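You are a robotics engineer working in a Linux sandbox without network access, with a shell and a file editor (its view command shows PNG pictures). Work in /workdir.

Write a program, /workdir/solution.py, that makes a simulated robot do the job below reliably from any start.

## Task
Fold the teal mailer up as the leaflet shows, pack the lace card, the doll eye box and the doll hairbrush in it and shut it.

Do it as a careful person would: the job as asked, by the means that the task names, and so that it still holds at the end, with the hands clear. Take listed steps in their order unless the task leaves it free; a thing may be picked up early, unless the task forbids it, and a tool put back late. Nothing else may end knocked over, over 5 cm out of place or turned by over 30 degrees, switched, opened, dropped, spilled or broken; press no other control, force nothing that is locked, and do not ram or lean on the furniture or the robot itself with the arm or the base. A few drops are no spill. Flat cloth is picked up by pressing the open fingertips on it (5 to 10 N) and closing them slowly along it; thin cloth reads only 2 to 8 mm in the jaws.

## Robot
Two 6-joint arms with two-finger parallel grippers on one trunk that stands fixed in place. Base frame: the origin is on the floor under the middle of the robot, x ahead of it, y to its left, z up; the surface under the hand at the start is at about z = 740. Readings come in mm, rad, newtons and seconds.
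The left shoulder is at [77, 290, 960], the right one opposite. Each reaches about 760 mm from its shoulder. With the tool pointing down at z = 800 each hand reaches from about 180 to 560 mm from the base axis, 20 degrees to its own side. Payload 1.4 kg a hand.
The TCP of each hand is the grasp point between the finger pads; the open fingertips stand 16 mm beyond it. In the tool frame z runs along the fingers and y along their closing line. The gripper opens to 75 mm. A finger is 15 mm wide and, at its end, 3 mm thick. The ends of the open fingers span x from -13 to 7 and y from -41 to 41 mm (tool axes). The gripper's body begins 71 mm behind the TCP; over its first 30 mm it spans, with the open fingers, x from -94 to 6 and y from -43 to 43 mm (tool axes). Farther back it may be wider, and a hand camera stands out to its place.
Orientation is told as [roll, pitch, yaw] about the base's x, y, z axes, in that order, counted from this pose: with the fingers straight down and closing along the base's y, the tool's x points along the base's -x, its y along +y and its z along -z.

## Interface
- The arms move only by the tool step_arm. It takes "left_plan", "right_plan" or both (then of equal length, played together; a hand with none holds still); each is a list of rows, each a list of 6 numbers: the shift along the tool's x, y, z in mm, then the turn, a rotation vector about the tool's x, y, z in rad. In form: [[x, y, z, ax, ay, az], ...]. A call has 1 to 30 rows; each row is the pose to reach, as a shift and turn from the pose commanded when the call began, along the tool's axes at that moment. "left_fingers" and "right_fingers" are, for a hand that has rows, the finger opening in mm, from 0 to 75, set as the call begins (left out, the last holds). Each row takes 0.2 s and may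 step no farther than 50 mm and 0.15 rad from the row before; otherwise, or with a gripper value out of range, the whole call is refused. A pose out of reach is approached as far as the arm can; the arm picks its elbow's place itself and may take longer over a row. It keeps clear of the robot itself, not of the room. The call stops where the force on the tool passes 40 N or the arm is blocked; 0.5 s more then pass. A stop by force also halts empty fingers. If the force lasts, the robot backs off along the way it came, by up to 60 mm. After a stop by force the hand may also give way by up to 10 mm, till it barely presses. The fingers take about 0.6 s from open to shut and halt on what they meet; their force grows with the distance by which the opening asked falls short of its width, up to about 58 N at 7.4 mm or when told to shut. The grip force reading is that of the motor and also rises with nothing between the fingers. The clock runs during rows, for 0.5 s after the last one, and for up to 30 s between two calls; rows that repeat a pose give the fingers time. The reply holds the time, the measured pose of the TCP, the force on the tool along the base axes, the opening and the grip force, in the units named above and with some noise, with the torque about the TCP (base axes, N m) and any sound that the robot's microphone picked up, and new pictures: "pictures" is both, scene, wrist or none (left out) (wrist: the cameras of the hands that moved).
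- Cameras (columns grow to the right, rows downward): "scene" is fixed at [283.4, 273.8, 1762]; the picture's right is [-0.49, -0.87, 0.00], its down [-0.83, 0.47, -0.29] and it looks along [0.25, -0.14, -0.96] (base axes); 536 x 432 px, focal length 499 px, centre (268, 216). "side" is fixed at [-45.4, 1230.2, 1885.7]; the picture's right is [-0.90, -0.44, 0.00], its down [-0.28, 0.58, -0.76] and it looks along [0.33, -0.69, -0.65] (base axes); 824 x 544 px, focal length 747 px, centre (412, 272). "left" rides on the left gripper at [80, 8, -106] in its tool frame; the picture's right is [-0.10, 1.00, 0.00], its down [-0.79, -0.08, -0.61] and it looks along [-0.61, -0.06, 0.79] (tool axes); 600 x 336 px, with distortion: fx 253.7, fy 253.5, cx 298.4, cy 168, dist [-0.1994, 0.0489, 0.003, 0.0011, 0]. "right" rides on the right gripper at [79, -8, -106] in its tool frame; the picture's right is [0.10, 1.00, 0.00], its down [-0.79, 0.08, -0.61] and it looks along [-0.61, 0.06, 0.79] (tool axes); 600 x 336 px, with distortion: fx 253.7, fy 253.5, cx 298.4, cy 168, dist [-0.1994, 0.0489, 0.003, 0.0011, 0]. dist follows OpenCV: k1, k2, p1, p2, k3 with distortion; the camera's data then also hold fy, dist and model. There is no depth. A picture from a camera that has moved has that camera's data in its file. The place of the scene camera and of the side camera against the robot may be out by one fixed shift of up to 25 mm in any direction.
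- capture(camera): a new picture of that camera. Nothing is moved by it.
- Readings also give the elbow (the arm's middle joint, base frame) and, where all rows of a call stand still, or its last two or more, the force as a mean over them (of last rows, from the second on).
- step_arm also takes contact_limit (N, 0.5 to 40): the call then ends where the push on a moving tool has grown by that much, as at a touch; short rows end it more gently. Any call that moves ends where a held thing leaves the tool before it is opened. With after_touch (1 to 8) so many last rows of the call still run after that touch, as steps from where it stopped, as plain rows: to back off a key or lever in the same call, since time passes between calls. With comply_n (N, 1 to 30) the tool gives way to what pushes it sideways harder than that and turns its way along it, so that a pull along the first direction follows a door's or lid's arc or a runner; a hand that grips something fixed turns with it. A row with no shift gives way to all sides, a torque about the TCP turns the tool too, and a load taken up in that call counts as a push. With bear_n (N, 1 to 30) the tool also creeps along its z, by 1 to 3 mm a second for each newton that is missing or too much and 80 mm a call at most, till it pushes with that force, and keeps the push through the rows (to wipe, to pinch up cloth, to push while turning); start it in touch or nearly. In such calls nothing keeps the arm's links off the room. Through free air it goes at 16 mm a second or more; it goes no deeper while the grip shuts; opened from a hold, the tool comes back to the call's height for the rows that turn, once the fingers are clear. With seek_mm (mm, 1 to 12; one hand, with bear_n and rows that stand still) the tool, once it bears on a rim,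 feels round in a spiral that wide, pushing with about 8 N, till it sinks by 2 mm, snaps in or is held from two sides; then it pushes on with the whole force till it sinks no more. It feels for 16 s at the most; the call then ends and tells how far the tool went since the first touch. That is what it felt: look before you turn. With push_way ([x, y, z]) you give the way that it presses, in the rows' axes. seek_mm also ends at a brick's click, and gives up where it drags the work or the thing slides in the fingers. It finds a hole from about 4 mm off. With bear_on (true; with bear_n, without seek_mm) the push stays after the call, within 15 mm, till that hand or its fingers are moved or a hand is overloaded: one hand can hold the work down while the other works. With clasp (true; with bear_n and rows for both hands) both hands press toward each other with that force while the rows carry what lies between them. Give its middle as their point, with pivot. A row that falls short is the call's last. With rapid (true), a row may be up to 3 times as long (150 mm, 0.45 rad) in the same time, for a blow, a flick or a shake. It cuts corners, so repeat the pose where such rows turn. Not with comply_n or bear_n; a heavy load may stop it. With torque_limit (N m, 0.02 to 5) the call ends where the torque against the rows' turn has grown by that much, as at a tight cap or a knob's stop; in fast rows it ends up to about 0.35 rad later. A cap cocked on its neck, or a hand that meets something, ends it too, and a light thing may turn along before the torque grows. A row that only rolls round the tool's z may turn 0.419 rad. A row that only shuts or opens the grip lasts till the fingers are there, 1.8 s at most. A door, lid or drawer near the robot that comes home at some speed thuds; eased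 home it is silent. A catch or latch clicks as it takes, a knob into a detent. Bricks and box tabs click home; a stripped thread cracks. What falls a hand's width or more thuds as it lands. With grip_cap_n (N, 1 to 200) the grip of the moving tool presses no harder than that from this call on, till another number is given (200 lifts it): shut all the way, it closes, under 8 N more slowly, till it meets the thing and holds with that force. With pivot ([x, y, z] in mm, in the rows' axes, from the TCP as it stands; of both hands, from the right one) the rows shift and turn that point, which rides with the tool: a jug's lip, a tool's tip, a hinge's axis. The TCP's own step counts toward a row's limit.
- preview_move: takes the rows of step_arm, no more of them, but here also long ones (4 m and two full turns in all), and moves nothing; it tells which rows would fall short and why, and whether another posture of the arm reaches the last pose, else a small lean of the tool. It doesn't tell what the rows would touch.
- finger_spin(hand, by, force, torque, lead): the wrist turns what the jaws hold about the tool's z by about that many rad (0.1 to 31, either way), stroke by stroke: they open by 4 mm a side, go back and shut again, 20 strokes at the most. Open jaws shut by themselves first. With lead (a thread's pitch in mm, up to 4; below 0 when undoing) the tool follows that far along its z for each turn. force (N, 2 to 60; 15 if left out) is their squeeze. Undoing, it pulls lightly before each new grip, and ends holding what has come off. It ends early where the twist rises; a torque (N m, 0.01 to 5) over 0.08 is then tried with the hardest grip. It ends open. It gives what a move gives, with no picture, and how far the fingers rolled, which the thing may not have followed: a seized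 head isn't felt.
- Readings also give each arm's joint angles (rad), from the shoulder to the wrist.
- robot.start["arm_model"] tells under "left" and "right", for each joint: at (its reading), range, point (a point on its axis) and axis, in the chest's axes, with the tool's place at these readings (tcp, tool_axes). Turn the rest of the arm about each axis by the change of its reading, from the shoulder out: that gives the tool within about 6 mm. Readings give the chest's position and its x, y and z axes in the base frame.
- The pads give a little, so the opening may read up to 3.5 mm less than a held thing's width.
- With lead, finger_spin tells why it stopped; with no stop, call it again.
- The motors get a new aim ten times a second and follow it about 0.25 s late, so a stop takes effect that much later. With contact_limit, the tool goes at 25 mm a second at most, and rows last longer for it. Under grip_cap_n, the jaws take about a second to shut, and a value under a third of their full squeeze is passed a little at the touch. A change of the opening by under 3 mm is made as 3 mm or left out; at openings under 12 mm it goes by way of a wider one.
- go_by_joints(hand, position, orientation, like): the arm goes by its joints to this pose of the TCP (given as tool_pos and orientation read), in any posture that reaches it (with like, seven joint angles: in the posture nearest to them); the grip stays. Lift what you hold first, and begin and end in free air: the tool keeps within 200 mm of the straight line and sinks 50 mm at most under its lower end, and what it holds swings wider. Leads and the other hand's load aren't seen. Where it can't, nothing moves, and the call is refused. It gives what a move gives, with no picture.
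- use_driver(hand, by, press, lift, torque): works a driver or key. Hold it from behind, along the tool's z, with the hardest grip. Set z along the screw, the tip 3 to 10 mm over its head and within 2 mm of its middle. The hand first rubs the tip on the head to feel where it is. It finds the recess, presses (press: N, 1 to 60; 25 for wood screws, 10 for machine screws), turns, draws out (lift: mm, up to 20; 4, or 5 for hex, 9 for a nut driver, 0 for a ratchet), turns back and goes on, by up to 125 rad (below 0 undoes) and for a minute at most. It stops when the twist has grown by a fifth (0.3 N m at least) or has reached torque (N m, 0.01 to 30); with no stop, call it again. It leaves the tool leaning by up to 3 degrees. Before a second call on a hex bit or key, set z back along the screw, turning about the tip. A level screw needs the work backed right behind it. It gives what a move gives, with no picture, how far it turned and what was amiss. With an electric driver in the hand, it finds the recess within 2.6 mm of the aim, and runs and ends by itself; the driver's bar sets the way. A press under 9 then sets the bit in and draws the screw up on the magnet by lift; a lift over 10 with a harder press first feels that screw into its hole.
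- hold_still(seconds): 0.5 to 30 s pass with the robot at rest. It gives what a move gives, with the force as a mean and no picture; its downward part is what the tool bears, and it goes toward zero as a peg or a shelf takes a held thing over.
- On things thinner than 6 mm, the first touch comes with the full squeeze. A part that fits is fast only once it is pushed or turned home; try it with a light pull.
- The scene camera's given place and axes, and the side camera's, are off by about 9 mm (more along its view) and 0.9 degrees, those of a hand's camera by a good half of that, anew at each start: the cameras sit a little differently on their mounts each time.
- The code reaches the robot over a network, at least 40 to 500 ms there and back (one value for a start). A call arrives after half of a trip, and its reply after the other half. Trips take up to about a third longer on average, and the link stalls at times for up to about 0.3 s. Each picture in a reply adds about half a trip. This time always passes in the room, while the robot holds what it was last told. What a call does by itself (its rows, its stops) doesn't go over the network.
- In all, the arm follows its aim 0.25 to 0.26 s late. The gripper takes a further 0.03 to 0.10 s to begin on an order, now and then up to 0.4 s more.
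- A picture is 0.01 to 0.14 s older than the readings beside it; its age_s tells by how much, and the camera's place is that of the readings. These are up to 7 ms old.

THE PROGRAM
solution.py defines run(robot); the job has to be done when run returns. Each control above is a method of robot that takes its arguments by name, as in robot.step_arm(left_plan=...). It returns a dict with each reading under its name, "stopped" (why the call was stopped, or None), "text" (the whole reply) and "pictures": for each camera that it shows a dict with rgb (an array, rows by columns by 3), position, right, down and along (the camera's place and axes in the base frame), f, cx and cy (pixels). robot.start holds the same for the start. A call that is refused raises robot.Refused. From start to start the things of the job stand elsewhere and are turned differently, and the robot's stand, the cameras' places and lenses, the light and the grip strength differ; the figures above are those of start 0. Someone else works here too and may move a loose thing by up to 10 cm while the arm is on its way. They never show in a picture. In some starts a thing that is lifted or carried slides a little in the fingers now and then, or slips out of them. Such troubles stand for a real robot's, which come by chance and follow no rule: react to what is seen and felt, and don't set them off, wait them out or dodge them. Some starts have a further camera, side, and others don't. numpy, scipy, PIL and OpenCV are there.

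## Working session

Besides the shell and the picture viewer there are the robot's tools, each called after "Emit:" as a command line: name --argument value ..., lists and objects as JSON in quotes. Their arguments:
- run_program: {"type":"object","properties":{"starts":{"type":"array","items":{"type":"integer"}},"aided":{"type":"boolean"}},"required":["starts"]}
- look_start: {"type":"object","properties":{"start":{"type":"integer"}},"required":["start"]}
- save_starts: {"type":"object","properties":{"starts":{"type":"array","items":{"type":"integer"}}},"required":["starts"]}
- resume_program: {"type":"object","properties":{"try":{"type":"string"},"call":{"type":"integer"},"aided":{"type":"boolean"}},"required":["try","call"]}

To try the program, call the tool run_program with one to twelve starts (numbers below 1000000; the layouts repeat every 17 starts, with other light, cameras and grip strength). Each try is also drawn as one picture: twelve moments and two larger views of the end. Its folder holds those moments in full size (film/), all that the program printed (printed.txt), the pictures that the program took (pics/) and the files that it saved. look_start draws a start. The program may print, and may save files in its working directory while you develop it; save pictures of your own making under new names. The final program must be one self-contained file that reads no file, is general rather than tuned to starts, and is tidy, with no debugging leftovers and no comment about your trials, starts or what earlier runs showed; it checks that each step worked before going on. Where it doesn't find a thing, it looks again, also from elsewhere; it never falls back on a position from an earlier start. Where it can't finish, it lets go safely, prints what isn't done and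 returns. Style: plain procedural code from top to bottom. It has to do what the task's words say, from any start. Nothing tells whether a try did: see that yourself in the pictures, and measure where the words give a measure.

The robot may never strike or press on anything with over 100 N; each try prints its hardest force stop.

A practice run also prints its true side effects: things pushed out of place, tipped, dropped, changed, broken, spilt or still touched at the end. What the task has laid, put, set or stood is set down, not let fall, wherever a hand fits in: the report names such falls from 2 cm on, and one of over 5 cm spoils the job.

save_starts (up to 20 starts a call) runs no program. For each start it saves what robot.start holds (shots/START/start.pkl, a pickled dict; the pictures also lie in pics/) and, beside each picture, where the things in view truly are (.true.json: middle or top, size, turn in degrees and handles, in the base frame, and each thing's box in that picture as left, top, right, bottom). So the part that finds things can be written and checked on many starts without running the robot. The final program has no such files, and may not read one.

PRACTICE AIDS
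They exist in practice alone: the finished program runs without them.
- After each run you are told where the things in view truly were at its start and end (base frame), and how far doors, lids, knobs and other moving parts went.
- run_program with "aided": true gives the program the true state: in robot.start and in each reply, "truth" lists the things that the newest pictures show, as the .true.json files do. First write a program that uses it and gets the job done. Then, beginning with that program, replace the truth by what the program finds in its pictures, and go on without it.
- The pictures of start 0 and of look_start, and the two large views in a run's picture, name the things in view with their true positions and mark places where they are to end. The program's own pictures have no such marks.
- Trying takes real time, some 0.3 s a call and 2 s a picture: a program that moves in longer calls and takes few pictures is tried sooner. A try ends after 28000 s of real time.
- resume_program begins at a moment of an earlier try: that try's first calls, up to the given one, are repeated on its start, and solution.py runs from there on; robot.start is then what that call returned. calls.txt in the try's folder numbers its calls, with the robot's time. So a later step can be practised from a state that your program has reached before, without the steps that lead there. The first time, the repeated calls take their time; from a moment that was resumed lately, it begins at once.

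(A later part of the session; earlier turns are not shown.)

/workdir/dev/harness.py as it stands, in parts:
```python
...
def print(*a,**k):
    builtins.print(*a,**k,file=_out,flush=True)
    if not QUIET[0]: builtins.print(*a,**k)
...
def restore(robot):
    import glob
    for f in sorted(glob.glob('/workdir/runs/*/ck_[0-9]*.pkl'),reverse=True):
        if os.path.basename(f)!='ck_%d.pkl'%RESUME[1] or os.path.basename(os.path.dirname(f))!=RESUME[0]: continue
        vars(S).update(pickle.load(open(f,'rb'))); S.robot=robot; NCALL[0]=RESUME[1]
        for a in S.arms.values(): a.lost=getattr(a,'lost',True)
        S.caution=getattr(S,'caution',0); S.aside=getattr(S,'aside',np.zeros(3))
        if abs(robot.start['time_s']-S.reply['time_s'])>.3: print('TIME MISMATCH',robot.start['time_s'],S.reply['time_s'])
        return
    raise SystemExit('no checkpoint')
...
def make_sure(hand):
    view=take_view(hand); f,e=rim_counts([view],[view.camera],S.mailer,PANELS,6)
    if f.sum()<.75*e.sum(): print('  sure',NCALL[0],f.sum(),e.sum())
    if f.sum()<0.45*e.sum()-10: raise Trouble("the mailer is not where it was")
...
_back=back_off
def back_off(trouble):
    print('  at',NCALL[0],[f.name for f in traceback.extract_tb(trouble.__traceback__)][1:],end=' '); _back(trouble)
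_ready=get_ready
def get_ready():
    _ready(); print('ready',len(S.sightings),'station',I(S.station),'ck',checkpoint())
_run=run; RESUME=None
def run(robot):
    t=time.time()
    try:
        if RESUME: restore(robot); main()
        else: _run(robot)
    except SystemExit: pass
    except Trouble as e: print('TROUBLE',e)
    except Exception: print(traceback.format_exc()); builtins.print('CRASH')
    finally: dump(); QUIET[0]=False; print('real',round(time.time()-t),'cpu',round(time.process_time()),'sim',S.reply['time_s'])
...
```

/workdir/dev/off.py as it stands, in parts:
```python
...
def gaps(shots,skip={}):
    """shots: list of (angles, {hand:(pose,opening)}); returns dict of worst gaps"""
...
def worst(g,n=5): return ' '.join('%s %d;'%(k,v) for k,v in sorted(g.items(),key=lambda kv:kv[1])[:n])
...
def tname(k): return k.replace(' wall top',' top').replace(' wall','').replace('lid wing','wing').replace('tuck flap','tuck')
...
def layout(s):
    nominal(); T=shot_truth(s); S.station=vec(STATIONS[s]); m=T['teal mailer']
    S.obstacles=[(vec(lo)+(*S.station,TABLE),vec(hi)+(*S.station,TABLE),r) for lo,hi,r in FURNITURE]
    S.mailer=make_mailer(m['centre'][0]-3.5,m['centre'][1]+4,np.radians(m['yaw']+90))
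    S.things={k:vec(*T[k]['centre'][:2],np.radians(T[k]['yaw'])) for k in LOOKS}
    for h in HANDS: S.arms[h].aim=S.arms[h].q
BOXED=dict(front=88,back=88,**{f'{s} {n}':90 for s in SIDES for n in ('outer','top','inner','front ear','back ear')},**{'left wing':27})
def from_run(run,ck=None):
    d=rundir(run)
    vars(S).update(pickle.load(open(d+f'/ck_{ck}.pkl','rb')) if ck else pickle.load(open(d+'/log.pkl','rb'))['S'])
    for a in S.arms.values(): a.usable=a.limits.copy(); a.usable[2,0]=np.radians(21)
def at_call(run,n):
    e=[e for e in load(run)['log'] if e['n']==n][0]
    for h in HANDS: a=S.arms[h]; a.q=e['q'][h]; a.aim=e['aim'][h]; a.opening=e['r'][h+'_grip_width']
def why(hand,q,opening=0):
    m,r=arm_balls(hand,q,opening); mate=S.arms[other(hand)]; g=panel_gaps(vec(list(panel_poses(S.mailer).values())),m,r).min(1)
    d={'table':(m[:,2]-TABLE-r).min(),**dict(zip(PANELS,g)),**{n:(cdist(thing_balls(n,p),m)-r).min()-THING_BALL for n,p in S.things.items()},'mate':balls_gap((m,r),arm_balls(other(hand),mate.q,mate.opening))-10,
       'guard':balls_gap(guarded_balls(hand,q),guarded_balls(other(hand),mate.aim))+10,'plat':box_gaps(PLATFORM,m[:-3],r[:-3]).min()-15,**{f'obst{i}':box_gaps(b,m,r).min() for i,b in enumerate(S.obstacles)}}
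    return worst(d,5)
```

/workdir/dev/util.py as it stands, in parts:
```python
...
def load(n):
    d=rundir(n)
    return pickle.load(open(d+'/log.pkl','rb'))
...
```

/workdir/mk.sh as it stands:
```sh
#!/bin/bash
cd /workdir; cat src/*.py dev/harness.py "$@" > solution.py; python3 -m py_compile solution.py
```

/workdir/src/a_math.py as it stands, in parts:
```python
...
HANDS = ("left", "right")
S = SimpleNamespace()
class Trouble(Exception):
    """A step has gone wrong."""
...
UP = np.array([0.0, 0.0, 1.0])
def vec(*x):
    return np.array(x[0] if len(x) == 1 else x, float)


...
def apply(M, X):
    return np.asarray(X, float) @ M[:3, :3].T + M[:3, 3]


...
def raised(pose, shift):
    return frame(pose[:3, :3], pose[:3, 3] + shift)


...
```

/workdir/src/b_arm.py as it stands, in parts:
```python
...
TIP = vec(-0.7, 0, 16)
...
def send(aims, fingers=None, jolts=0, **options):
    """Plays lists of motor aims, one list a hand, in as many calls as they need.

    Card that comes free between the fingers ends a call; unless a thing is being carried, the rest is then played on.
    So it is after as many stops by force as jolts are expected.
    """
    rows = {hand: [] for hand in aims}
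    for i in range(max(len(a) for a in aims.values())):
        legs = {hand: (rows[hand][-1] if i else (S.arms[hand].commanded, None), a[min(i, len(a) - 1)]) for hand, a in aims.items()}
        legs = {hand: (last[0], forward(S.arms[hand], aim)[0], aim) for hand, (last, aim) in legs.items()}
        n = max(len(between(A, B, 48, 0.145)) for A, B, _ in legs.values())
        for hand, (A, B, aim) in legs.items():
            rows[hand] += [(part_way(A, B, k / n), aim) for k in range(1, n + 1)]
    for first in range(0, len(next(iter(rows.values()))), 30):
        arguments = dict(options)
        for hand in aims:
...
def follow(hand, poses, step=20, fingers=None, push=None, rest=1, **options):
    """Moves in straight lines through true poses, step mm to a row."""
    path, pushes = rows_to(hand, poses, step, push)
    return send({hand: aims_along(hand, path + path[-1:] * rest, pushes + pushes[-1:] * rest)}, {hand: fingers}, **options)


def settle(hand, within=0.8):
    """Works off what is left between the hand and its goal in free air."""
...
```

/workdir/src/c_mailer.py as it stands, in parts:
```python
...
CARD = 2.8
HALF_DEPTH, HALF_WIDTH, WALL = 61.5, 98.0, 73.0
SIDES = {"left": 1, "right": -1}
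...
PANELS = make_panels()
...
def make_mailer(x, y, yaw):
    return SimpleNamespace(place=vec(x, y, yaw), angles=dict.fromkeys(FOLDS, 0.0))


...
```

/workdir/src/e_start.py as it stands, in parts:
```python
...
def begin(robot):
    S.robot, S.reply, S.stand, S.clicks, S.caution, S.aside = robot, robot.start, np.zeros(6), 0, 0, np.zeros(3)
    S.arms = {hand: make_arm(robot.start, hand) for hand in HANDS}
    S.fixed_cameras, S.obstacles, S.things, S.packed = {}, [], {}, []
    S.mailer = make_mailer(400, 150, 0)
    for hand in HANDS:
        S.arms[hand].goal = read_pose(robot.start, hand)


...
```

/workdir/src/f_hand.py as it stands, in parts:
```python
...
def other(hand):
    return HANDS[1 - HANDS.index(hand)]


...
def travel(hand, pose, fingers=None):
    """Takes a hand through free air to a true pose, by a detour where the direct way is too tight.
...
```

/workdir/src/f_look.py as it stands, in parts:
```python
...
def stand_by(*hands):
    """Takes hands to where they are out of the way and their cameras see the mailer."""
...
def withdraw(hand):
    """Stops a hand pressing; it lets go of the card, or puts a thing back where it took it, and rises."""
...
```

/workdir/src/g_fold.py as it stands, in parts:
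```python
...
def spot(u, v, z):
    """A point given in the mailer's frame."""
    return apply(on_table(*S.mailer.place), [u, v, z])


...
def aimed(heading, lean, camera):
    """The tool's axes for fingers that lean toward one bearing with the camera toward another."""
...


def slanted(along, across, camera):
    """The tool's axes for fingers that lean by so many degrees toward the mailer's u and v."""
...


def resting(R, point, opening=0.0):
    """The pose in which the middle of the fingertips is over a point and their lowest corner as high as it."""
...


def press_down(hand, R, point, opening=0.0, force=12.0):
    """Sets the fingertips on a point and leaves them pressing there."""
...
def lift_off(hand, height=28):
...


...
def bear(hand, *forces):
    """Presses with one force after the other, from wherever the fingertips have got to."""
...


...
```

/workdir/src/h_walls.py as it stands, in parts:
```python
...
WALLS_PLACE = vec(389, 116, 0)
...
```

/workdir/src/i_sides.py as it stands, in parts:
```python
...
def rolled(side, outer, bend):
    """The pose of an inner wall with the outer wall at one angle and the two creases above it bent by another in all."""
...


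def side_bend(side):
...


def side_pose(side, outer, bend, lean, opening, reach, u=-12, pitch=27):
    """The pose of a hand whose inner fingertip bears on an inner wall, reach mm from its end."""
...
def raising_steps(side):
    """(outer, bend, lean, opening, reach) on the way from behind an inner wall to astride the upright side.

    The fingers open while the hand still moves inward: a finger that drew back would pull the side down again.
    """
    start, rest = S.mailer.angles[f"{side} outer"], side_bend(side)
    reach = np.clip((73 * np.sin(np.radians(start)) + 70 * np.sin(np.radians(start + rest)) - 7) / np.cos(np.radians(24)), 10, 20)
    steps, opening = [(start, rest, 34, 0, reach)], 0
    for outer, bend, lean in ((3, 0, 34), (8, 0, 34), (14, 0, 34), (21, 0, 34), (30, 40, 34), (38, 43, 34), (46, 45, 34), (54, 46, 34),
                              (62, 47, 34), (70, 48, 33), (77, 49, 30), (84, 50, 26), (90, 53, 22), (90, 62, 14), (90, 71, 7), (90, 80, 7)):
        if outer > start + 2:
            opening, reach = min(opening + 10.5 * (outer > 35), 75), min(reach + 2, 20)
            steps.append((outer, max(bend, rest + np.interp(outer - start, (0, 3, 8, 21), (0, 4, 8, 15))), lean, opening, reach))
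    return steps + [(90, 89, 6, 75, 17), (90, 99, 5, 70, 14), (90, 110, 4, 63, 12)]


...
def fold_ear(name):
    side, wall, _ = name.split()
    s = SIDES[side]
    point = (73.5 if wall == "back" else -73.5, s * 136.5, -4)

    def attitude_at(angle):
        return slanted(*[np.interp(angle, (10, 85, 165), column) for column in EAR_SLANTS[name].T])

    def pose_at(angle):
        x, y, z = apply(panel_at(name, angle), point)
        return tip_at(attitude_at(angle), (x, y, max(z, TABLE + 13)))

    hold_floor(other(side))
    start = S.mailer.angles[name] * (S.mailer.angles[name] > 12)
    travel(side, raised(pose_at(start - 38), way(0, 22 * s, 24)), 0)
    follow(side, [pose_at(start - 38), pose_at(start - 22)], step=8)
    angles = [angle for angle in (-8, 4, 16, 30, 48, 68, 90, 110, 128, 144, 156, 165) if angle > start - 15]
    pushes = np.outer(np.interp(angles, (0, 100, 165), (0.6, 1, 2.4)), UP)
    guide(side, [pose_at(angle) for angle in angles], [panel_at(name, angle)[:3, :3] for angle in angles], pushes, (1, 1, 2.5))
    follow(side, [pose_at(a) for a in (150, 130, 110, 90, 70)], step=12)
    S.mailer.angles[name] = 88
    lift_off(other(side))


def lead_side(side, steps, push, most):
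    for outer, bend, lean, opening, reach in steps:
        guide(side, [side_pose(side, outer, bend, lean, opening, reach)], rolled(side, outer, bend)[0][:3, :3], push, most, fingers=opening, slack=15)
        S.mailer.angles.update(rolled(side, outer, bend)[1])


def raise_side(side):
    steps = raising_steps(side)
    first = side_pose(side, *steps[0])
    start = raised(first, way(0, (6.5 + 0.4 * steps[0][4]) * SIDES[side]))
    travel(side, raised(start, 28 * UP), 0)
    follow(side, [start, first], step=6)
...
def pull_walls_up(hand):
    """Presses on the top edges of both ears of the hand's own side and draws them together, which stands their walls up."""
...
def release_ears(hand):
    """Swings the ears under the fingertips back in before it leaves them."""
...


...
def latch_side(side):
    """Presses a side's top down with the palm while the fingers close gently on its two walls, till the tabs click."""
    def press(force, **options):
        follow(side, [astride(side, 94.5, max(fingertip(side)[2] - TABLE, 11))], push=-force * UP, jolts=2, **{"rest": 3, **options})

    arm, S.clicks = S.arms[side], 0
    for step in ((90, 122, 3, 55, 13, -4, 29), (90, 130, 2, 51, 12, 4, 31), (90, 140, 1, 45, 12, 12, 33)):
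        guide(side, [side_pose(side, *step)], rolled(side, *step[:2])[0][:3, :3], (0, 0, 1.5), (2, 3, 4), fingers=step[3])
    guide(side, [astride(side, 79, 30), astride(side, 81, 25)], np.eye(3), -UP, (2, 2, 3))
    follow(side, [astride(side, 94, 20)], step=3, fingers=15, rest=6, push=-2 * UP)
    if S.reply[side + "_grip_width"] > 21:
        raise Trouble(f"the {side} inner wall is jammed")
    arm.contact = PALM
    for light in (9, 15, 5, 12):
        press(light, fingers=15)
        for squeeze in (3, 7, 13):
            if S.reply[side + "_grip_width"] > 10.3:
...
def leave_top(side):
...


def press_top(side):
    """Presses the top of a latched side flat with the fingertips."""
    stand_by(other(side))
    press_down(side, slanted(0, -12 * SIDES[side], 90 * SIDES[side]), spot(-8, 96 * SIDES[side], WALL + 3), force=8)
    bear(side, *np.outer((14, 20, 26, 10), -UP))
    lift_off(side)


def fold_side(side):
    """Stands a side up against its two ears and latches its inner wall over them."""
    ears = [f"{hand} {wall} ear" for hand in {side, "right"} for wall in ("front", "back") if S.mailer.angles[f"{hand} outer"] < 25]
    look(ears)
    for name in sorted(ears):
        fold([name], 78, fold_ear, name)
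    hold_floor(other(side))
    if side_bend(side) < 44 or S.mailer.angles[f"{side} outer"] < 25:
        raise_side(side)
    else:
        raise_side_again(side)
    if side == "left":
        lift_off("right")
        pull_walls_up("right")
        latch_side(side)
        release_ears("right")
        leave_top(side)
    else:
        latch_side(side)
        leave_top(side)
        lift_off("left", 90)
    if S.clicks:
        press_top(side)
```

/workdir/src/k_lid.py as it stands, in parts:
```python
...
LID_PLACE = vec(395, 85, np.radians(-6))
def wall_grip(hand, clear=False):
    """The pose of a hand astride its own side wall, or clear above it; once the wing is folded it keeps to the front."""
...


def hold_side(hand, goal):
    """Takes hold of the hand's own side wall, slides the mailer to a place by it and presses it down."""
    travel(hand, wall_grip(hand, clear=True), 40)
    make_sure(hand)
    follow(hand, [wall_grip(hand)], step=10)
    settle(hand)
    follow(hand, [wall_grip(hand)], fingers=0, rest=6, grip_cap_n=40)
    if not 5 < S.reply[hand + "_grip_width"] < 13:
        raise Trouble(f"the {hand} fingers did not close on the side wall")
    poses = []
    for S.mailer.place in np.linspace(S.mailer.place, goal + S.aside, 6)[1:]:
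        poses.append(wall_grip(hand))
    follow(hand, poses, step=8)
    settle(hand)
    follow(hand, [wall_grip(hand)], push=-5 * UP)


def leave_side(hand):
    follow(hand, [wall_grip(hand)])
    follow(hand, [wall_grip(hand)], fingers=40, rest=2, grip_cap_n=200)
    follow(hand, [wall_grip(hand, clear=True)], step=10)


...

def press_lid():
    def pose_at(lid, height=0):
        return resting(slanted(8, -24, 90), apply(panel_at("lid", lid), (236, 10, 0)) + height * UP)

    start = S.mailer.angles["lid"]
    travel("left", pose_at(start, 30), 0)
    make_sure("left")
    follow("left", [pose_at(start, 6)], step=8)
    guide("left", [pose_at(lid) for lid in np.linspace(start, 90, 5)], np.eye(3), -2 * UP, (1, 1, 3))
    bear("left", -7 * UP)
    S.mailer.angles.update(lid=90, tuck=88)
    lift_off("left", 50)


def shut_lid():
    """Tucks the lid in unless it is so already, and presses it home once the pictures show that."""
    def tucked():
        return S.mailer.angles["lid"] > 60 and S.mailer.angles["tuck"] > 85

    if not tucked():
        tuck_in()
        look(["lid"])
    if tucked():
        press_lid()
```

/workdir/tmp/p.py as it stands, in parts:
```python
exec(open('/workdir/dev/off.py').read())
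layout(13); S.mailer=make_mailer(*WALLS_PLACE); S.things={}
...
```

```bash
cd /workdir && cat > dev/tr.py <<'E'
# tr.py run lo hi names... : true place and angles call by call
exec(open('/workdir/dev/off.py').read())
L=load(sys.argv[1]); lo,hi=int(sys.argv[2]),int(sys.argv[3]); names=[a.replace('_',' ') for a in sys.argv[4:]]
I=lambda x:' '.join('%d'%round(v) for v in x)
for e in L['log']:
    if lo<=e['n']<=hi and e['name']!='capture':
        T={tname(t['name'].replace('teal mailer ','')):t for t in e['r'].get('truth',[])}; m=T.get('teal mailer'); r=e['r']
        print(e['n'],*[f"{h[0]} {I(apply(e['true'][h],TIP)-(0,0,740))} w{r[h+'_grip_width']:.0f} F{I(r[h+'_contact_force'])} |" for h in HANDS],(I(m['centre'])+' y%d'%(m['yaw']+90)+(' t%s'%m['tilt'] if m.get('tilt') else '')) if m else '-',*[f"{k}={T[k].get('now',0):.0f}" if 'now' in T[k] else f"{k}={I(T[k]['centre'])}" for k in names if k in T],'CLICK'*r['text'].count('click'))
E
python3 dev/tr.py 99.13 522 582 left_top left_outer front back
```

```text
522 l 379 206 97 w74 F-2 1 2 | r 382 87 3 w0 F-2 -3 13 | 392 115 741 y1 left top=13 left outer=88 front=73 back=68 
523 l 378 205 88 w74 F2 0 3 | r 382 87 3 w0 F-3 -4 14 | 392 115 741 y1 left top=13 left outer=86 front=73 back=68 
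524 l 378 204 79 w74 F-1 1 5 | r 382 87 3 w0 F-3 -3 14 | 392 115 741 y1 left top=13 left outer=87 front=73 back=68 
525 l 377 199 71 w70 F0 0 3 | r 382 87 3 w0 F-3 -3 14 | 392 115 741 y1 left top=13 left outer=90 front=73 back=68 
526 l 378 194 61 w63 F0 0 3 | r 382 86 3 w0 F-2 -3 15 | 392 115 741 y1 left top=12 left outer=91 front=73 back=68 
527 l 378 194 60 w63 F1 0 4 | r 382 88 31 w0 F-1 0 -1 | 392 115 741 y1 left top=12 left outer=91 front=73 back=68 
528 l 378 194 60 w63 F0 1 3 | r 399 21 101 w75 F-3 -4 0 | 392 115 741 y1 left top=11 left outer=91 front=73 back=68 
529 l 378 194 60 w63 F1 1 3 | r 397 20 80 w75 F-1 0 2 | 392 115 741 y1 left top=11 left outer=91 front=73 
530 l 378 194 60 w63 F0 1 2 | r 397 20 80 w75 F-3 -3 0 | 392 115 741 y1 left top=11 left outer=91 front=73 
531 l 378 194 59 w63 F1 2 3 | r 398 21 81 w75 F-5 -4 0 | 392 115 741 y1 left top=11 left outer=91 front=73 
532 l 378 194 59 w63 F0 0 2 | r 397 22 76 w75 F1 0 8 | 392 115 741 y1 left top=11 left outer=91 front=73 
533 l 378 194 59 w63 F0 1 3 | r 396 22 75 w75 F-3 -2 8 | 392 115 741 y1 left top=10 left outer=91 front=73 
534 l 378 194 60 w63 F1 1 2 | r 396 22 75 w75 F-1 1 11 | 392 115 742 y1 left top=10 left outer=91 front=73 
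535 l 378 194 60 w63 F0 0 3 | r 396 21 75 w75 F-6 -3 11 | 392 115 742 y1 left top=10 left outer=91 front=73 
536 l 378 194 60 w63 F0 0 2 | r 395 20 74 w70 F-1 1 15 | 392 115 742 y1 left top=10 left outer=90 front=73 
537 l 378 194 59 w63 F0 1 3 | r 394 19 72 w67 F-4 0 14 | 392 115 741 y1 left top=10 left outer=90 front=73 
538 l 378 194 59 w63 F0 0 2 | r 394 19 72 w62 F0 1 14 | 392 115 741 y1 left top=10 left outer=90 front=75 
539 l 378 193 59 w63 F0 0 2 | r 394 19 71 w59 F-1 1 16 | 392 115 741 y1 left top=10 left outer=90 front=76 
540 l 378 193 59 w63 F1 1 3 | r 394 19 70 w54 F-3 -1 16 | 392 115 741 y1 left top=10 left outer=90 front=78 
541 l 378 193 59 w63 F0 1 3 | r 394 19 69 w50 F-3 -1 14 | 392 115 741 y1 left top=10 left outer=90 front=80 
542 l 378 193 59 w63 F-1 0 2 | r 394 20 68 w46 F-5 -3 16 | 392 115 741 y1 left top=10 left outer=90 front=81 
543 l 378 193 59 w63 F0 1 2 | r 394 19 67 w42 F0 1 19 | 392 116 741 y1 left top=10 left outer=90 front=83 
544 l 378 193 59 w63 F0 -1 2 | r 394 20 66 w39 F-2 -1 16 | 392 116 741 y1 left top=10 left outer=90 front=84 
545 l 378 193 59 w63 F0 1 3 | r 395 20 65 w34 F0 1 16 | 392 116 741 y1 left top=10 left outer=90 front=85 
546 l 378 193 59 w63 F0 1 3 | r 395 21 65 w34 F-3 -2 17 | 392 116 741 y1 left top=10 left outer=90 front=85 
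547 l 383 193 49 w55 F0 0 4 | r 395 21 64 w34 F-4 -3 16 | 392 116 741 y1 left top=8 left outer=88 front=85 
548 l 391 196 42 w51 F-1 0 2 | r 395 21 64 w34 F-4 -4 16 | 392 116 741 y1 left top=8 left outer=87 front=85 back=87 
549 l 398 196 35 w44 F1 1 4 | r 395 20 64 w34 F-3 -4 16 | 392 116 741 y1 left top=8 left outer=89 front=85 back=87 
550 l 404 197 29 w44 F-4 2 0 | r 395 20 64 w34 F-4 -3 16 | 392 116 741 y1 left top=8 left outer=90 front=85 back=87 
551 l 404 196 25 w44 F0 0 4 | r 395 21 64 w34 F-4 -3 17 | 392 116 741 y1 left top=8 left outer=90 front=85 back=87 
552 l 404 210 21 w15 F0 -2 5 | r 395 21 64 w34 F-4 -3 16 | 392 116 741 y1 left top=49 left outer=90 back=87 
553 l 401 210 19 w15 F2 -2 3 | r 395 21 64 w34 F-4 -4 17 | 392 116 741 y1 left top=50 left outer=90 back=87 
554 l 401 213 14 w8 F1 -1 5 | r 395 21 64 w33 F-4 -3 17 | 392 116 741 y1 left top=58 left outer=90 back=87 
555 l 399 213 12 w9 F1 0 17 | r 395 21 64 w33 F-4 -4 16 | 392 116 741 y1 left top=61 left outer=90 back=87 
556 l 399 213 11 w9 F-2 2 22 | r 395 22 64 w34 F-3 -3 16 | 392 116 741 y1 left top=67 left outer=90 back=87 
557 l 396 213 8 w9 F0 0 25 | r 395 22 64 w34 F-4 -4 16 | 392 116 741 y1 left top=72 left outer=90 back=87 
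558 l 398 214 8 w9 F-3 -2 25 | r 395 22 64 w34 F-4 -3 16 | 392 116 741 y1 left top=80 left outer=90 back=87 CLICKCLICK
559 l 395 213 7 w13 F2 -2 20 | r 395 22 64 w33 F-4 -4 17 | 392 116 741 y1 left top=83 left outer=90 back=87 
560 l 396 213 5 w13 F-2 -1 25 | r 395 22 64 w33 F-3 -3 16 | 392 116 741 y1 left top=91 left outer=90 back=87 
561 l 401 212 11 w13 F2 -1 11 | r 395 22 64 w33 F-4 -4 16 | 392 116 741 y1 left top=90 left outer=90 back=87 
562 l 400 212 11 w13 F2 -2 12 | r 396 27 65 w34 F-9 -6 8 | 392 116 741 y1 left top=90 left outer=90 back=87 
563 l 400 212 11 w13 F2 -1 12 | r 396 39 64 w34 F-5 -4 7 | 392 116 741 y1 left top=90 left outer=90 front=87 back=88 
564 l 400 212 11 w13 F1 -2 12 | r 396 40 105 w34 F2 1 0 | 392 116 742 y1 left top=90 left outer=90 front=88 back=88 
565 l 401 214 13 w13 F-1 0 -2 | r 396 40 105 w34 F2 1 -1 | 392 118 741 y1 left top=90 left outer=90 front=88 back=88 
566 l 404 211 17 w26 F1 -1 -2 | r 396 40 105 w34 F2 2 0 | 393 119 741 y0 left top=90 left outer=90 front=88 back=88 
567 l 368 211 93 w26 F0 2 -2 | r 396 40 106 w34 F2 1 0 | 393 119 741 y0 left top=90 left outer=90 front=88 
568 l 368 211 93 w26 F1 1 -2 | r 376 -3 175 w34 F-1 0 -1 | 393 119 741 y0 left top=90 left outer=90 front=88 back=88 
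569 l 368 211 94 w26 F0 2 -3 | r 351 -43 228 w0 F2 4 2 | 393 119 741 y0 left top=90 left outer=90 front=88 back=88 
570 l 367 217 115 w26 F-2 0 -2 | r 350 -44 228 w0 F2 2 0 | 393 119 741 y0 left top=90 left outer=90 front=88 back=88 
571 l 381 213 104 w0 F-4 0 0 | r 350 -44 228 w0 F2 2 0 | 393 119 741 y0 left top=90 left outer=90 front=88 back=88 
573 l 394 209 90 w0 F1 0 3 | r 350 -44 228 w0 F2 2 0 | 393 119 742 y0 t1 left top=90 left outer=90 front=88 back=88 
574 l 404 206 84 w0 F-1 -1 6 | r 350 -44 228 w0 F2 2 1 | 393 119 743 y0 t2 left top=90 left outer=90 front=88 back=88 
575 l 423 204 82 w0 F-2 3 5 | r 350 -44 228 w0 F1 3 1 | 394 119 749 y0 t7 left top=90 left outer=90 front=88 back=88 
576 l 446 204 75 w0 F0 1 6 | r 350 -44 228 w0 F1 2 1 | 395 119 755 y0 t12 left top=90 left outer=90 front=88 back=88 
577 l 395 219 18 w0 F2 -1 1 | r 350 -45 228 w0 F1 2 0 | 389 147 758 y1 t15 left top=90 left outer=90 front=88 back=86 
578 l 382 222 11 w0 F3 -3 3 | r 350 -45 228 w0 F2 2 0 | 383 149 751 y0 t6 left top=90 left outer=90 front=88 back=86 
579 l 381 221 40 w0 F1 0 -2 | r 350 -45 228 w0 F2 2 1 | 384 152 746 y0 t4 left top=90 left outer=90 front=88 back=87 
580 l 350 278 233 w0 F-1 0 -1 | r 350 -45 228 w0 F1 2 1 | 384 152 741 y0 left top=90 left outer=90 
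581 l 350 278 233 w0 F0 -1 -1 | r 352 -44 230 w0 F-2 -3 -1 | 384 152 741 y0 left top=90 left outer=90 
582 l 350 278 233 w0 F0 0 -1 | r 352 -44 230 w0 F-3 -2 -1 | 384 152 741 y0 left top=90 left outer=90 
```

```bash
cd /workdir && cat dev/show.py; python3 dev/show.py 99.13 2 1.3 0 572; cat > tmp/p.py <<'E'
exec(open('/workdir/dev/off.py').read())
from_run('99.13',586); S.mailer.place=vec(393,119,0)
for n in (571,573,574,575,576):
    at_call('99.13',n); print(n,np.degrees(S.arms['left'].q),np.degrees(S.arms['left'].aim),why('left',S.arms['left'].q))
print(S.mailer.angles)
E
python3 tmp/p.py; python3 dev/tr.py 99.13 569 577 lid tuck left_wing
```

```text
import sys; sys.path.insert(0,'/workdir/dev')
from util import *
if __name__=='__main__':
    # show.py run cols scale crop(x0,y0,x1,y1|-) n | lo-hi[:cam] ...
    V=load(sys.argv[1])['views']; cols=int(sys.argv[2]); sc=float(sys.argv[3]); crop=sys.argv[4]; ims=[]
    for a in sys.argv[5:]:
        r=a.split(':'); lo,hi=map(int,(r[0].split('-')*2)[:2])
        for v in V:
            if lo<=v.n<=hi and (len(r)<2 or v.name in r[1]):
                im=v.picture['rgb']
                if v.name in('left','right'): im=im[::-1,::-1]
                if crop!='-': x0,y0,x1,y1=map(int,crop.split(',')); im=im[y0:y1,x0:x1]
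                im=cv2.resize(im,None,fx=sc,fy=sc,interpolation=cv2.INTER_CUBIC if sc>1 else cv2.INTER_AREA); im=(255*(im/255)**.8).astype(np.uint8)
                cv2.putText(im,f'{v.n} {v.name}',(3,14),0,.5,(255,255,0),1); ims.append(im)
    wr('a',grid(ims,cols))
571 [ 17.2  14.5 114.4  43.3  78.8 -70.1] [ 16.9  15.  113.9  43.7  78.3 -70.5] tuck 6; left top 27; left outer 28; left inner 30; left wing 33;
573 [ 17.2  15.8 116.5  36.7  78.7 -69.9] [ 16.9  17.3 117.8  37.6  78.3 -70. ] tuck -3; left top 12; left outer 13; left inner 15; left wing 20;
574 [ 17.1  16.4 117.5  32.4  78.4 -70.2] [ 16.9  19.8 119.8  37.3  78.1 -70.4] tuck -7; left top 5; left outer 7; left inner 8; left wing 13;
575 [ 16.8  21.5 110.9  35.5  78.6 -69.6] [ 17.8  25.2 112.7  42.3  78.9 -69.3] tuck -19; left wing -4; lid 0; left top 4; left inner 5;
576 [ 15.9  26.2 105.7  35.7  78.6 -70.5] [ 16.3  30.6 109.   44.4  78.5 -70.8] lid -12; tuck -12; left wing -8; left top -1; left inner -1;
{'front': np.float64(89.19941519073444), 'back': np.float64(86.43571406682561), 'lid': np.float64(0.5220502577062655), 'tuck': np.float64(-1.3814883045546331), 'left front ear': np.float64(85.33028372967195), 'left back ear': np.float64(84.35046142032887), 'left wing': np.float64(21.404710536281833), 'left outer': np.float64(91.02099978298997), 'left top': np.float64(90.98187065347405), 'left inner': np.float64(90.0), 'right front ear': np.float64(84.29947256290949), 'right back ear': np.float64(85.59261551570974), 'right wing': np.float64(0.433881355632429), 'right outer': np.float64(-0.6362675008760339), 'right top': np.float64(0.06891581470418262), 'right inner': np.float64(17.70707213195536)}
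569 l 368 211 94 w26 F0 2 -3 | r 351 -43 228 w0 F2 4 2 | 393 119 741 y0 lid=-2 tuck=-1 left wing=20 
570 l 367 217 115 w26 F-2 0 -2 | r 350 -44 228 w0 F2 2 0 | 393 119 741 y0 lid=-2 tuck=-1 left wing=20 
571 l 381 213 104 w0 F-4 0 0 | r 350 -44 228 w0 F2 2 0 | 393 119 741 y0 lid=-2 tuck=-1 left wing=20 
573 l 394 209 90 w0 F1 0 3 | r 350 -44 228 w0 F2 2 0 | 393 119 742 y0 t1 lid=-2 tuck=-1 left wing=20 
574 l 404 206 84 w0 F-1 -1 6 | r 350 -44 228 w0 F2 2 1 | 393 119 743 y0 t2 lid=-2 tuck=-1 left wing=20 
575 l 423 204 82 w0 F-2 3 5 | r 350 -44 228 w0 F1 3 1 | 394 119 749 y0 t7 lid=-2 tuck=-1 left wing=20 
576 l 446 204 75 w0 F0 1 6 | r 350 -44 228 w0 F1 2 1 | 395 119 755 y0 t12 lid=-2 tuck=-1 left wing=20 
577 l 395 219 18 w0 F2 -1 1 | r 350 -45 228 w0 F1 2 0 | 389 147 758 y1 t15 lid=-10 left wing=21 Traceback (most recent call last):
  File "/workdir/dev/show.py", line 12, in <module>
    if crop!='-': x0,y0,x1,y1=map(int,crop.split(',')); im=im[y0:y1,x0:x1]
                  ^^^^^^^^^^^
ValueError: not enough values to unpack (expected 4, got 1)
```

View /workdir/tmp/a.png

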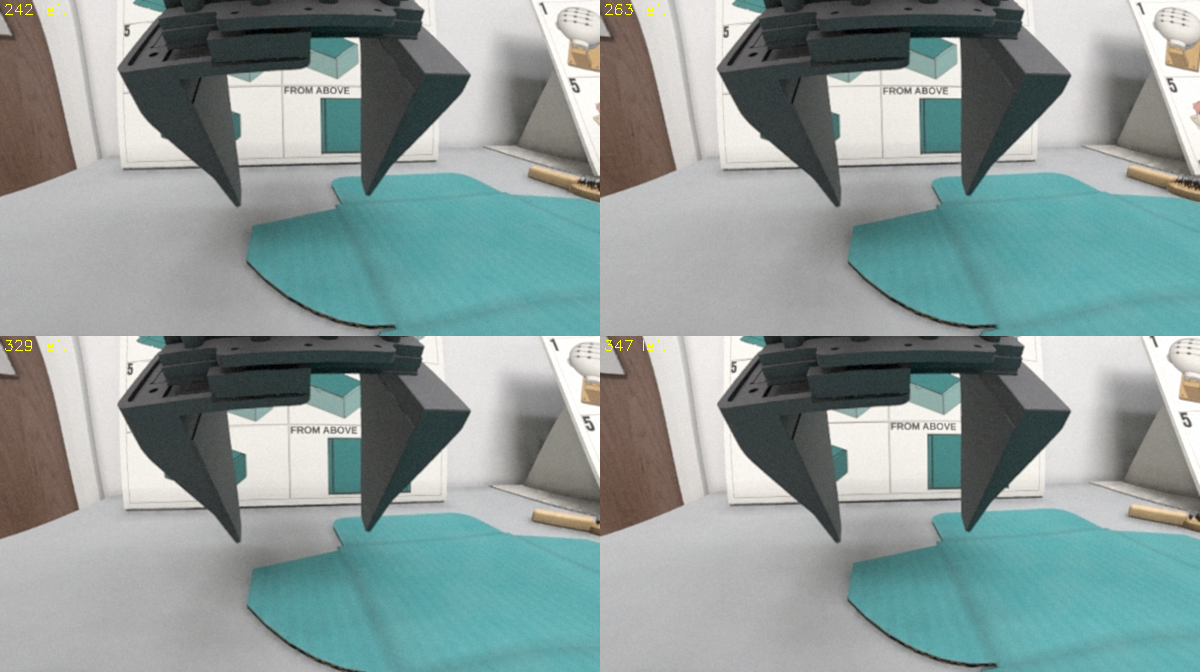

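```bash
cd /workdir && python3 dev/tr.py 99.13 724 748 right_top right_inner left_top | cut -d'|' -f2-; grep -h END runs/09[1-7]*/out.txt runs/08*/out.txt | grep -o "Ltop=[0-9?]*\|Rtop=[0-9?]*" | paste - -; grep -n SOUND runs/091_start9/out.txt runs/091_start12/out.txt runs/091_start14/out.txt
```

```text
 r 402 22 14 w14 F-6 -2 26 | 390 113 741 y-1 right top=64 right inner=112 left top=86 
 r 400 19 12 w13 F-1 2 26 | 390 113 741 y-1 right top=70 right inner=106 left top=86 
 r 403 22 14 w14 F-4 -2 17 | 390 113 741 y0 right top=70 right inner=106 left top=86 
 r 403 20 14 w9 F1 3 13 | 390 113 741 y0 right top=71 right inner=109 left top=86 
 r 403 20 14 w9 F-5 -4 16 | 390 113 741 y0 right top=74 right inner=106 left top=86 
 r 403 20 14 w9 F2 3 17 | 390 113 741 y0 right top=76 right inner=104 left top=86 
 r 402 20 13 w9 F-2 0 22 | 390 113 741 y0 right top=80 right inner=100 left top=86 CLICKCLICK
 r 401 20 10 w13 F-2 0 25 | 390 113 741 y0 right top=90 right inner=91 left top=86 
 r 401 19 10 w13 F-1 2 26 | 390 113 741 y0 right top=90 right inner=91 left top=86 
 r 403 22 12 w13 F-4 -2 16 | 390 113 741 y0 right top=90 right inner=91 left top=86 
 r 402 21 13 w13 F2 4 -2 | 390 113 741 y0 right top=89 right inner=91 left top=86 
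 r 403 20 15 w26 F-1 -1 -2 | 390 113 741 y0 right top=89 right inner=91 left top=86 
 r 366 19 90 w26 F1 0 -2 | 390 113 741 y0 right top=89 right inner=91 left top=86 
 r 366 19 90 w26 F2 0 -2 | 391 113 741 y-1 right top=89 right inner=91 left top=86 
 r 366 20 91 w26 F2 0 -2 | 391 113 741 y-1 right top=89 right inner=91 
 r 359 -54 280 w26 F-1 0 0 | 391 113 741 y-1 right top=89 left top=86 
 r 381 18 106 w0 F1 1 2 | 391 113 741 y-1 right top=89 right inner=91 
 r 380 19 82 w0 F1 0 1 | 391 113 741 y-1 right top=89 right inner=91 
 r 379 21 76 w0 F-2 -2 10 | 391 113 741 y-1 right top=89 right inner=91 
 r 379 20 76 w0 F0 2 14 | 391 113 741 y-1 right top=89 right inner=91 
 r 379 21 75 w0 F0 0 20 | 391 113 741 y-1 right top=89 right inner=91 
 r 378 21 75 w0 F-2 0 24 | 391 113 741 y-1 right top=89 right inner=91 
 r 379 21 76 w0 F-3 -2 10 | 391 113 741 y-1 right top=89 right inner=91 
 r 379 20 103 w0 F-1 -1 -2 | 391 113 741 y-1 right top=89 right inner=91 
Ltop=87	Rtop=77
Ltop=86	Rtop=81
Ltop=85	Rtop=83
Ltop=86	Rtop=85
Ltop=79	Rtop=84
Ltop=79	Rtop=86
Ltop=81	Rtop=85
runs/091_start9/out.txt:24:  SOUND 563 heard: click, click
runs/091_start9/out.txt:27:  SOUND 627 heard: click, click
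runs/091_start12/out.txt:17:  SOUND 515 heard: click, click
runs/091_start12/out.txt:20:  SOUND 578 heard: click, click
runs/091_start14/out.txt:30:  SOUND 616 heard: click, click
runs/091_start14/out.txt:33:  SOUND 680 heard: click, click
```

```bash
cd /workdir && python3 - <<'E'
import sys; sys.path.insert(0,'dev'); from ed import *
sub('i_sides','''    """(outer, bend, lean, opening, reach) on the way from behind an inner wall to astride the upright side.''','''    """(outer, bend, lean, opening, reach) on the way from behind an inner wall to above the upright side.''')
sub('i_sides','''    return steps + [(90, 89, 6, 75, 17), (90, 99, 5, 70, 14), (90, 110, 4, 63, 12)]
''','''    return steps
''')
sub('i_sides','''    arm, S.clicks = S.arms[side], 0
''','''    arm, S.clicks = S.arms[side], 0
    steps = [(90, 89, 6, 75, 17), (90, 99, 5, 70, 14), (90, 110, 4, 63, 12)]
    lead_side(side, [step for step in steps if step[1] > side_bend(side)], (0, 0, 1.7), (1, 3, 3))
''')
cut('i_sides','def press_top(side):','def fold_side(side):','')
cut('i_sides','''    if side == "left":
        lift_off("right")''',None,'''    lift_off(other(side))
    if side == "left":
        pull_walls_up("right")
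        latch_side(side)
        release_ears("right")
        leave_top(side)
    else:
        grip_side("left")
        latch_side(side)
        leave_top(side)
        leave_side("left")


''')
cut('k_lid','def hold_side(hand, goal):','def leave_side(hand):','''def grip_side(hand):
    travel(hand, wall_grip(hand, clear=True), 40)
    make_sure(hand)
    follow(hand, [wall_grip(hand)], step=10)
    settle(hand)
    follow(hand, [wall_grip(hand)], fingers=0, rest=6, grip_cap_n=40)
    if not 5 < S.reply[hand + "_grip_width"] < 13:
        raise Trouble(f"the {hand} fingers did not close on the side wall")


def hold_side(hand, goal):
    """Takes hold of the hand's own side wall, slides the mailer to a place by it and presses it down."""
    grip_side(hand)
    poses = []
    for S.mailer.place in np.linspace(S.mailer.place, goal + S.aside, 6)[1:]:
        poses.append(wall_grip(hand))
    follow(hand, poses, step=8)
    settle(hand)
    follow(hand, [wall_grip(hand)], push=-5 * UP)


''')
sub('k_lid','''def shut_lid():''','''def press_top(side):
    """Presses the top of a side flat, which the grips on it have left a little slanted."""
    stand_by(other(side))
    press_down(side, slanted(0, -12 * SIDES[side], 90 * SIDES[side]), spot(0, 96 * SIDES[side], WALL + 3), force=8)
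    bear(side, *np.outer((14, 20, 26, 10), -UP))
    lift_off(side)


def shut_lid():''')
sub('k_lid','''        press_lid()
''','''        press_lid()
        for side in HANDS:
            press_top(side)
''')
cut('f_look','def back_off(trouble):',None,'''def back_off(trouble):
    """Withdraws both hands, first the one that moved last, as the other may be holding the mailer down."""
    print("Backing off:", trouble)
    waiting = [S.working, other(S.working)]
    for hand in waiting * 3:
        try:
            if hand in waiting:
                withdraw(hand)
                waiting.remove(hand)
        except Trouble as more:
            print("Backing off:", more)


''')
sub('b_arm','''    rows = {hand: [] for hand in aims}
''','''    rows, S.working = {hand: [] for hand in aims}, next(iter(aims))
''')
sub('e_start','''    S.fixed_cameras, S.obstacles, S.things, S.packed = {}, [], {}, []''','''    S.fixed_cameras, S.obstacles, S.things, S.packed, S.working = {}, [], {}, [], "right"''')
E
sed -i "s/S.caution=getattr(S,'caution',0);/S.caution=getattr(S,'caution',0); S.working=getattr(S,'working','right');/" dev/harness.py
cat > tmp/p.py <<'E'
exec(open('/workdir/dev/off.py').read())
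for s in (13,):
  layout(s); S.mailer=make_mailer(*LID_PLACE); S.things={}
  S.mailer.angles.update(BOXED); S.mailer.angles.update({'lid':90,'tuck':88,'left wing':90,'right wing':90})
  for side in HANDS:
    p=resting(slanted(0, -12 * SIDES[side], 90 * SIDES[side]), spot(0, 96 * SIDES[side], WALL + 3))
    print(side,worst(gaps([({},{side:(p,0,-26*UP)}),({},{side:(raised(p,28*UP),0)})],{side:tuple(PANELS)}),6))
  S.mailer=make_mailer(*WALLS_PLACE); S.mailer.angles.update(BOXED)
  for side in HANDS:
    o=other(side); hold=resting(aimed(-40,17,171),spot(-19,27,CARD)) if o=='left' else resting(aimed(45,20,194),spot(-8,-29,CARD))
    S.mailer.angles.update({f'{side} outer':0,f'{side} top':0,f'{side} inner':19})
    print(side,[(st[:2],int(gaps([({},{o:(hold,0,-12*UP),side:(side_pose(side,*st),st[3])})])['guard']),int(gaps([({},{o:(raised(hold,28*UP),0),side:(side_pose(side,*st),st[3])})])['guard'])) for st in raising_steps(side)[-5:]])
  for st in [(90,80,7,75,20),(90,110,4,63,12),(90, 140, 1, 45, 12, 12, 33)]:
    print(worst({k:v for k,v in gaps([(rolled('right',*st[:2])[1],{'left':(wall_grip('left',c),40),'right':(side_pose('right',*st),st[3])}) for c in (0,1)]).items() if k in('guard','mate')}))
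E
python3 tmp/p.py
```

```text
left left lim 36; left lim aim 46; left:lid 56; left:left top 56; left:left wing 57; left:left outer 57;
right right lim 35; right lim aim 43; right:lid 56; right:right top 56; right:right wing 57; right:right outer 57;
left [((84, 50), 104, 94), ((90, 53), 86, 76), ((90, 62), 72, 62), ((90, 71), 59, 49), ((90, 80), 54, 49)]
right [((84, 50), 97, 94), ((90, 53), 79, 77), ((90, 62), 65, 63), ((90, 71), 49, 37), ((90, 80), 44, 34)]
guard 71; mate 84;
guard 48; mate 73;
guard 43; mate 78;
```

```bash
cd /workdir; ./mk.sh dev/x.py
```

```text
(no output)
```

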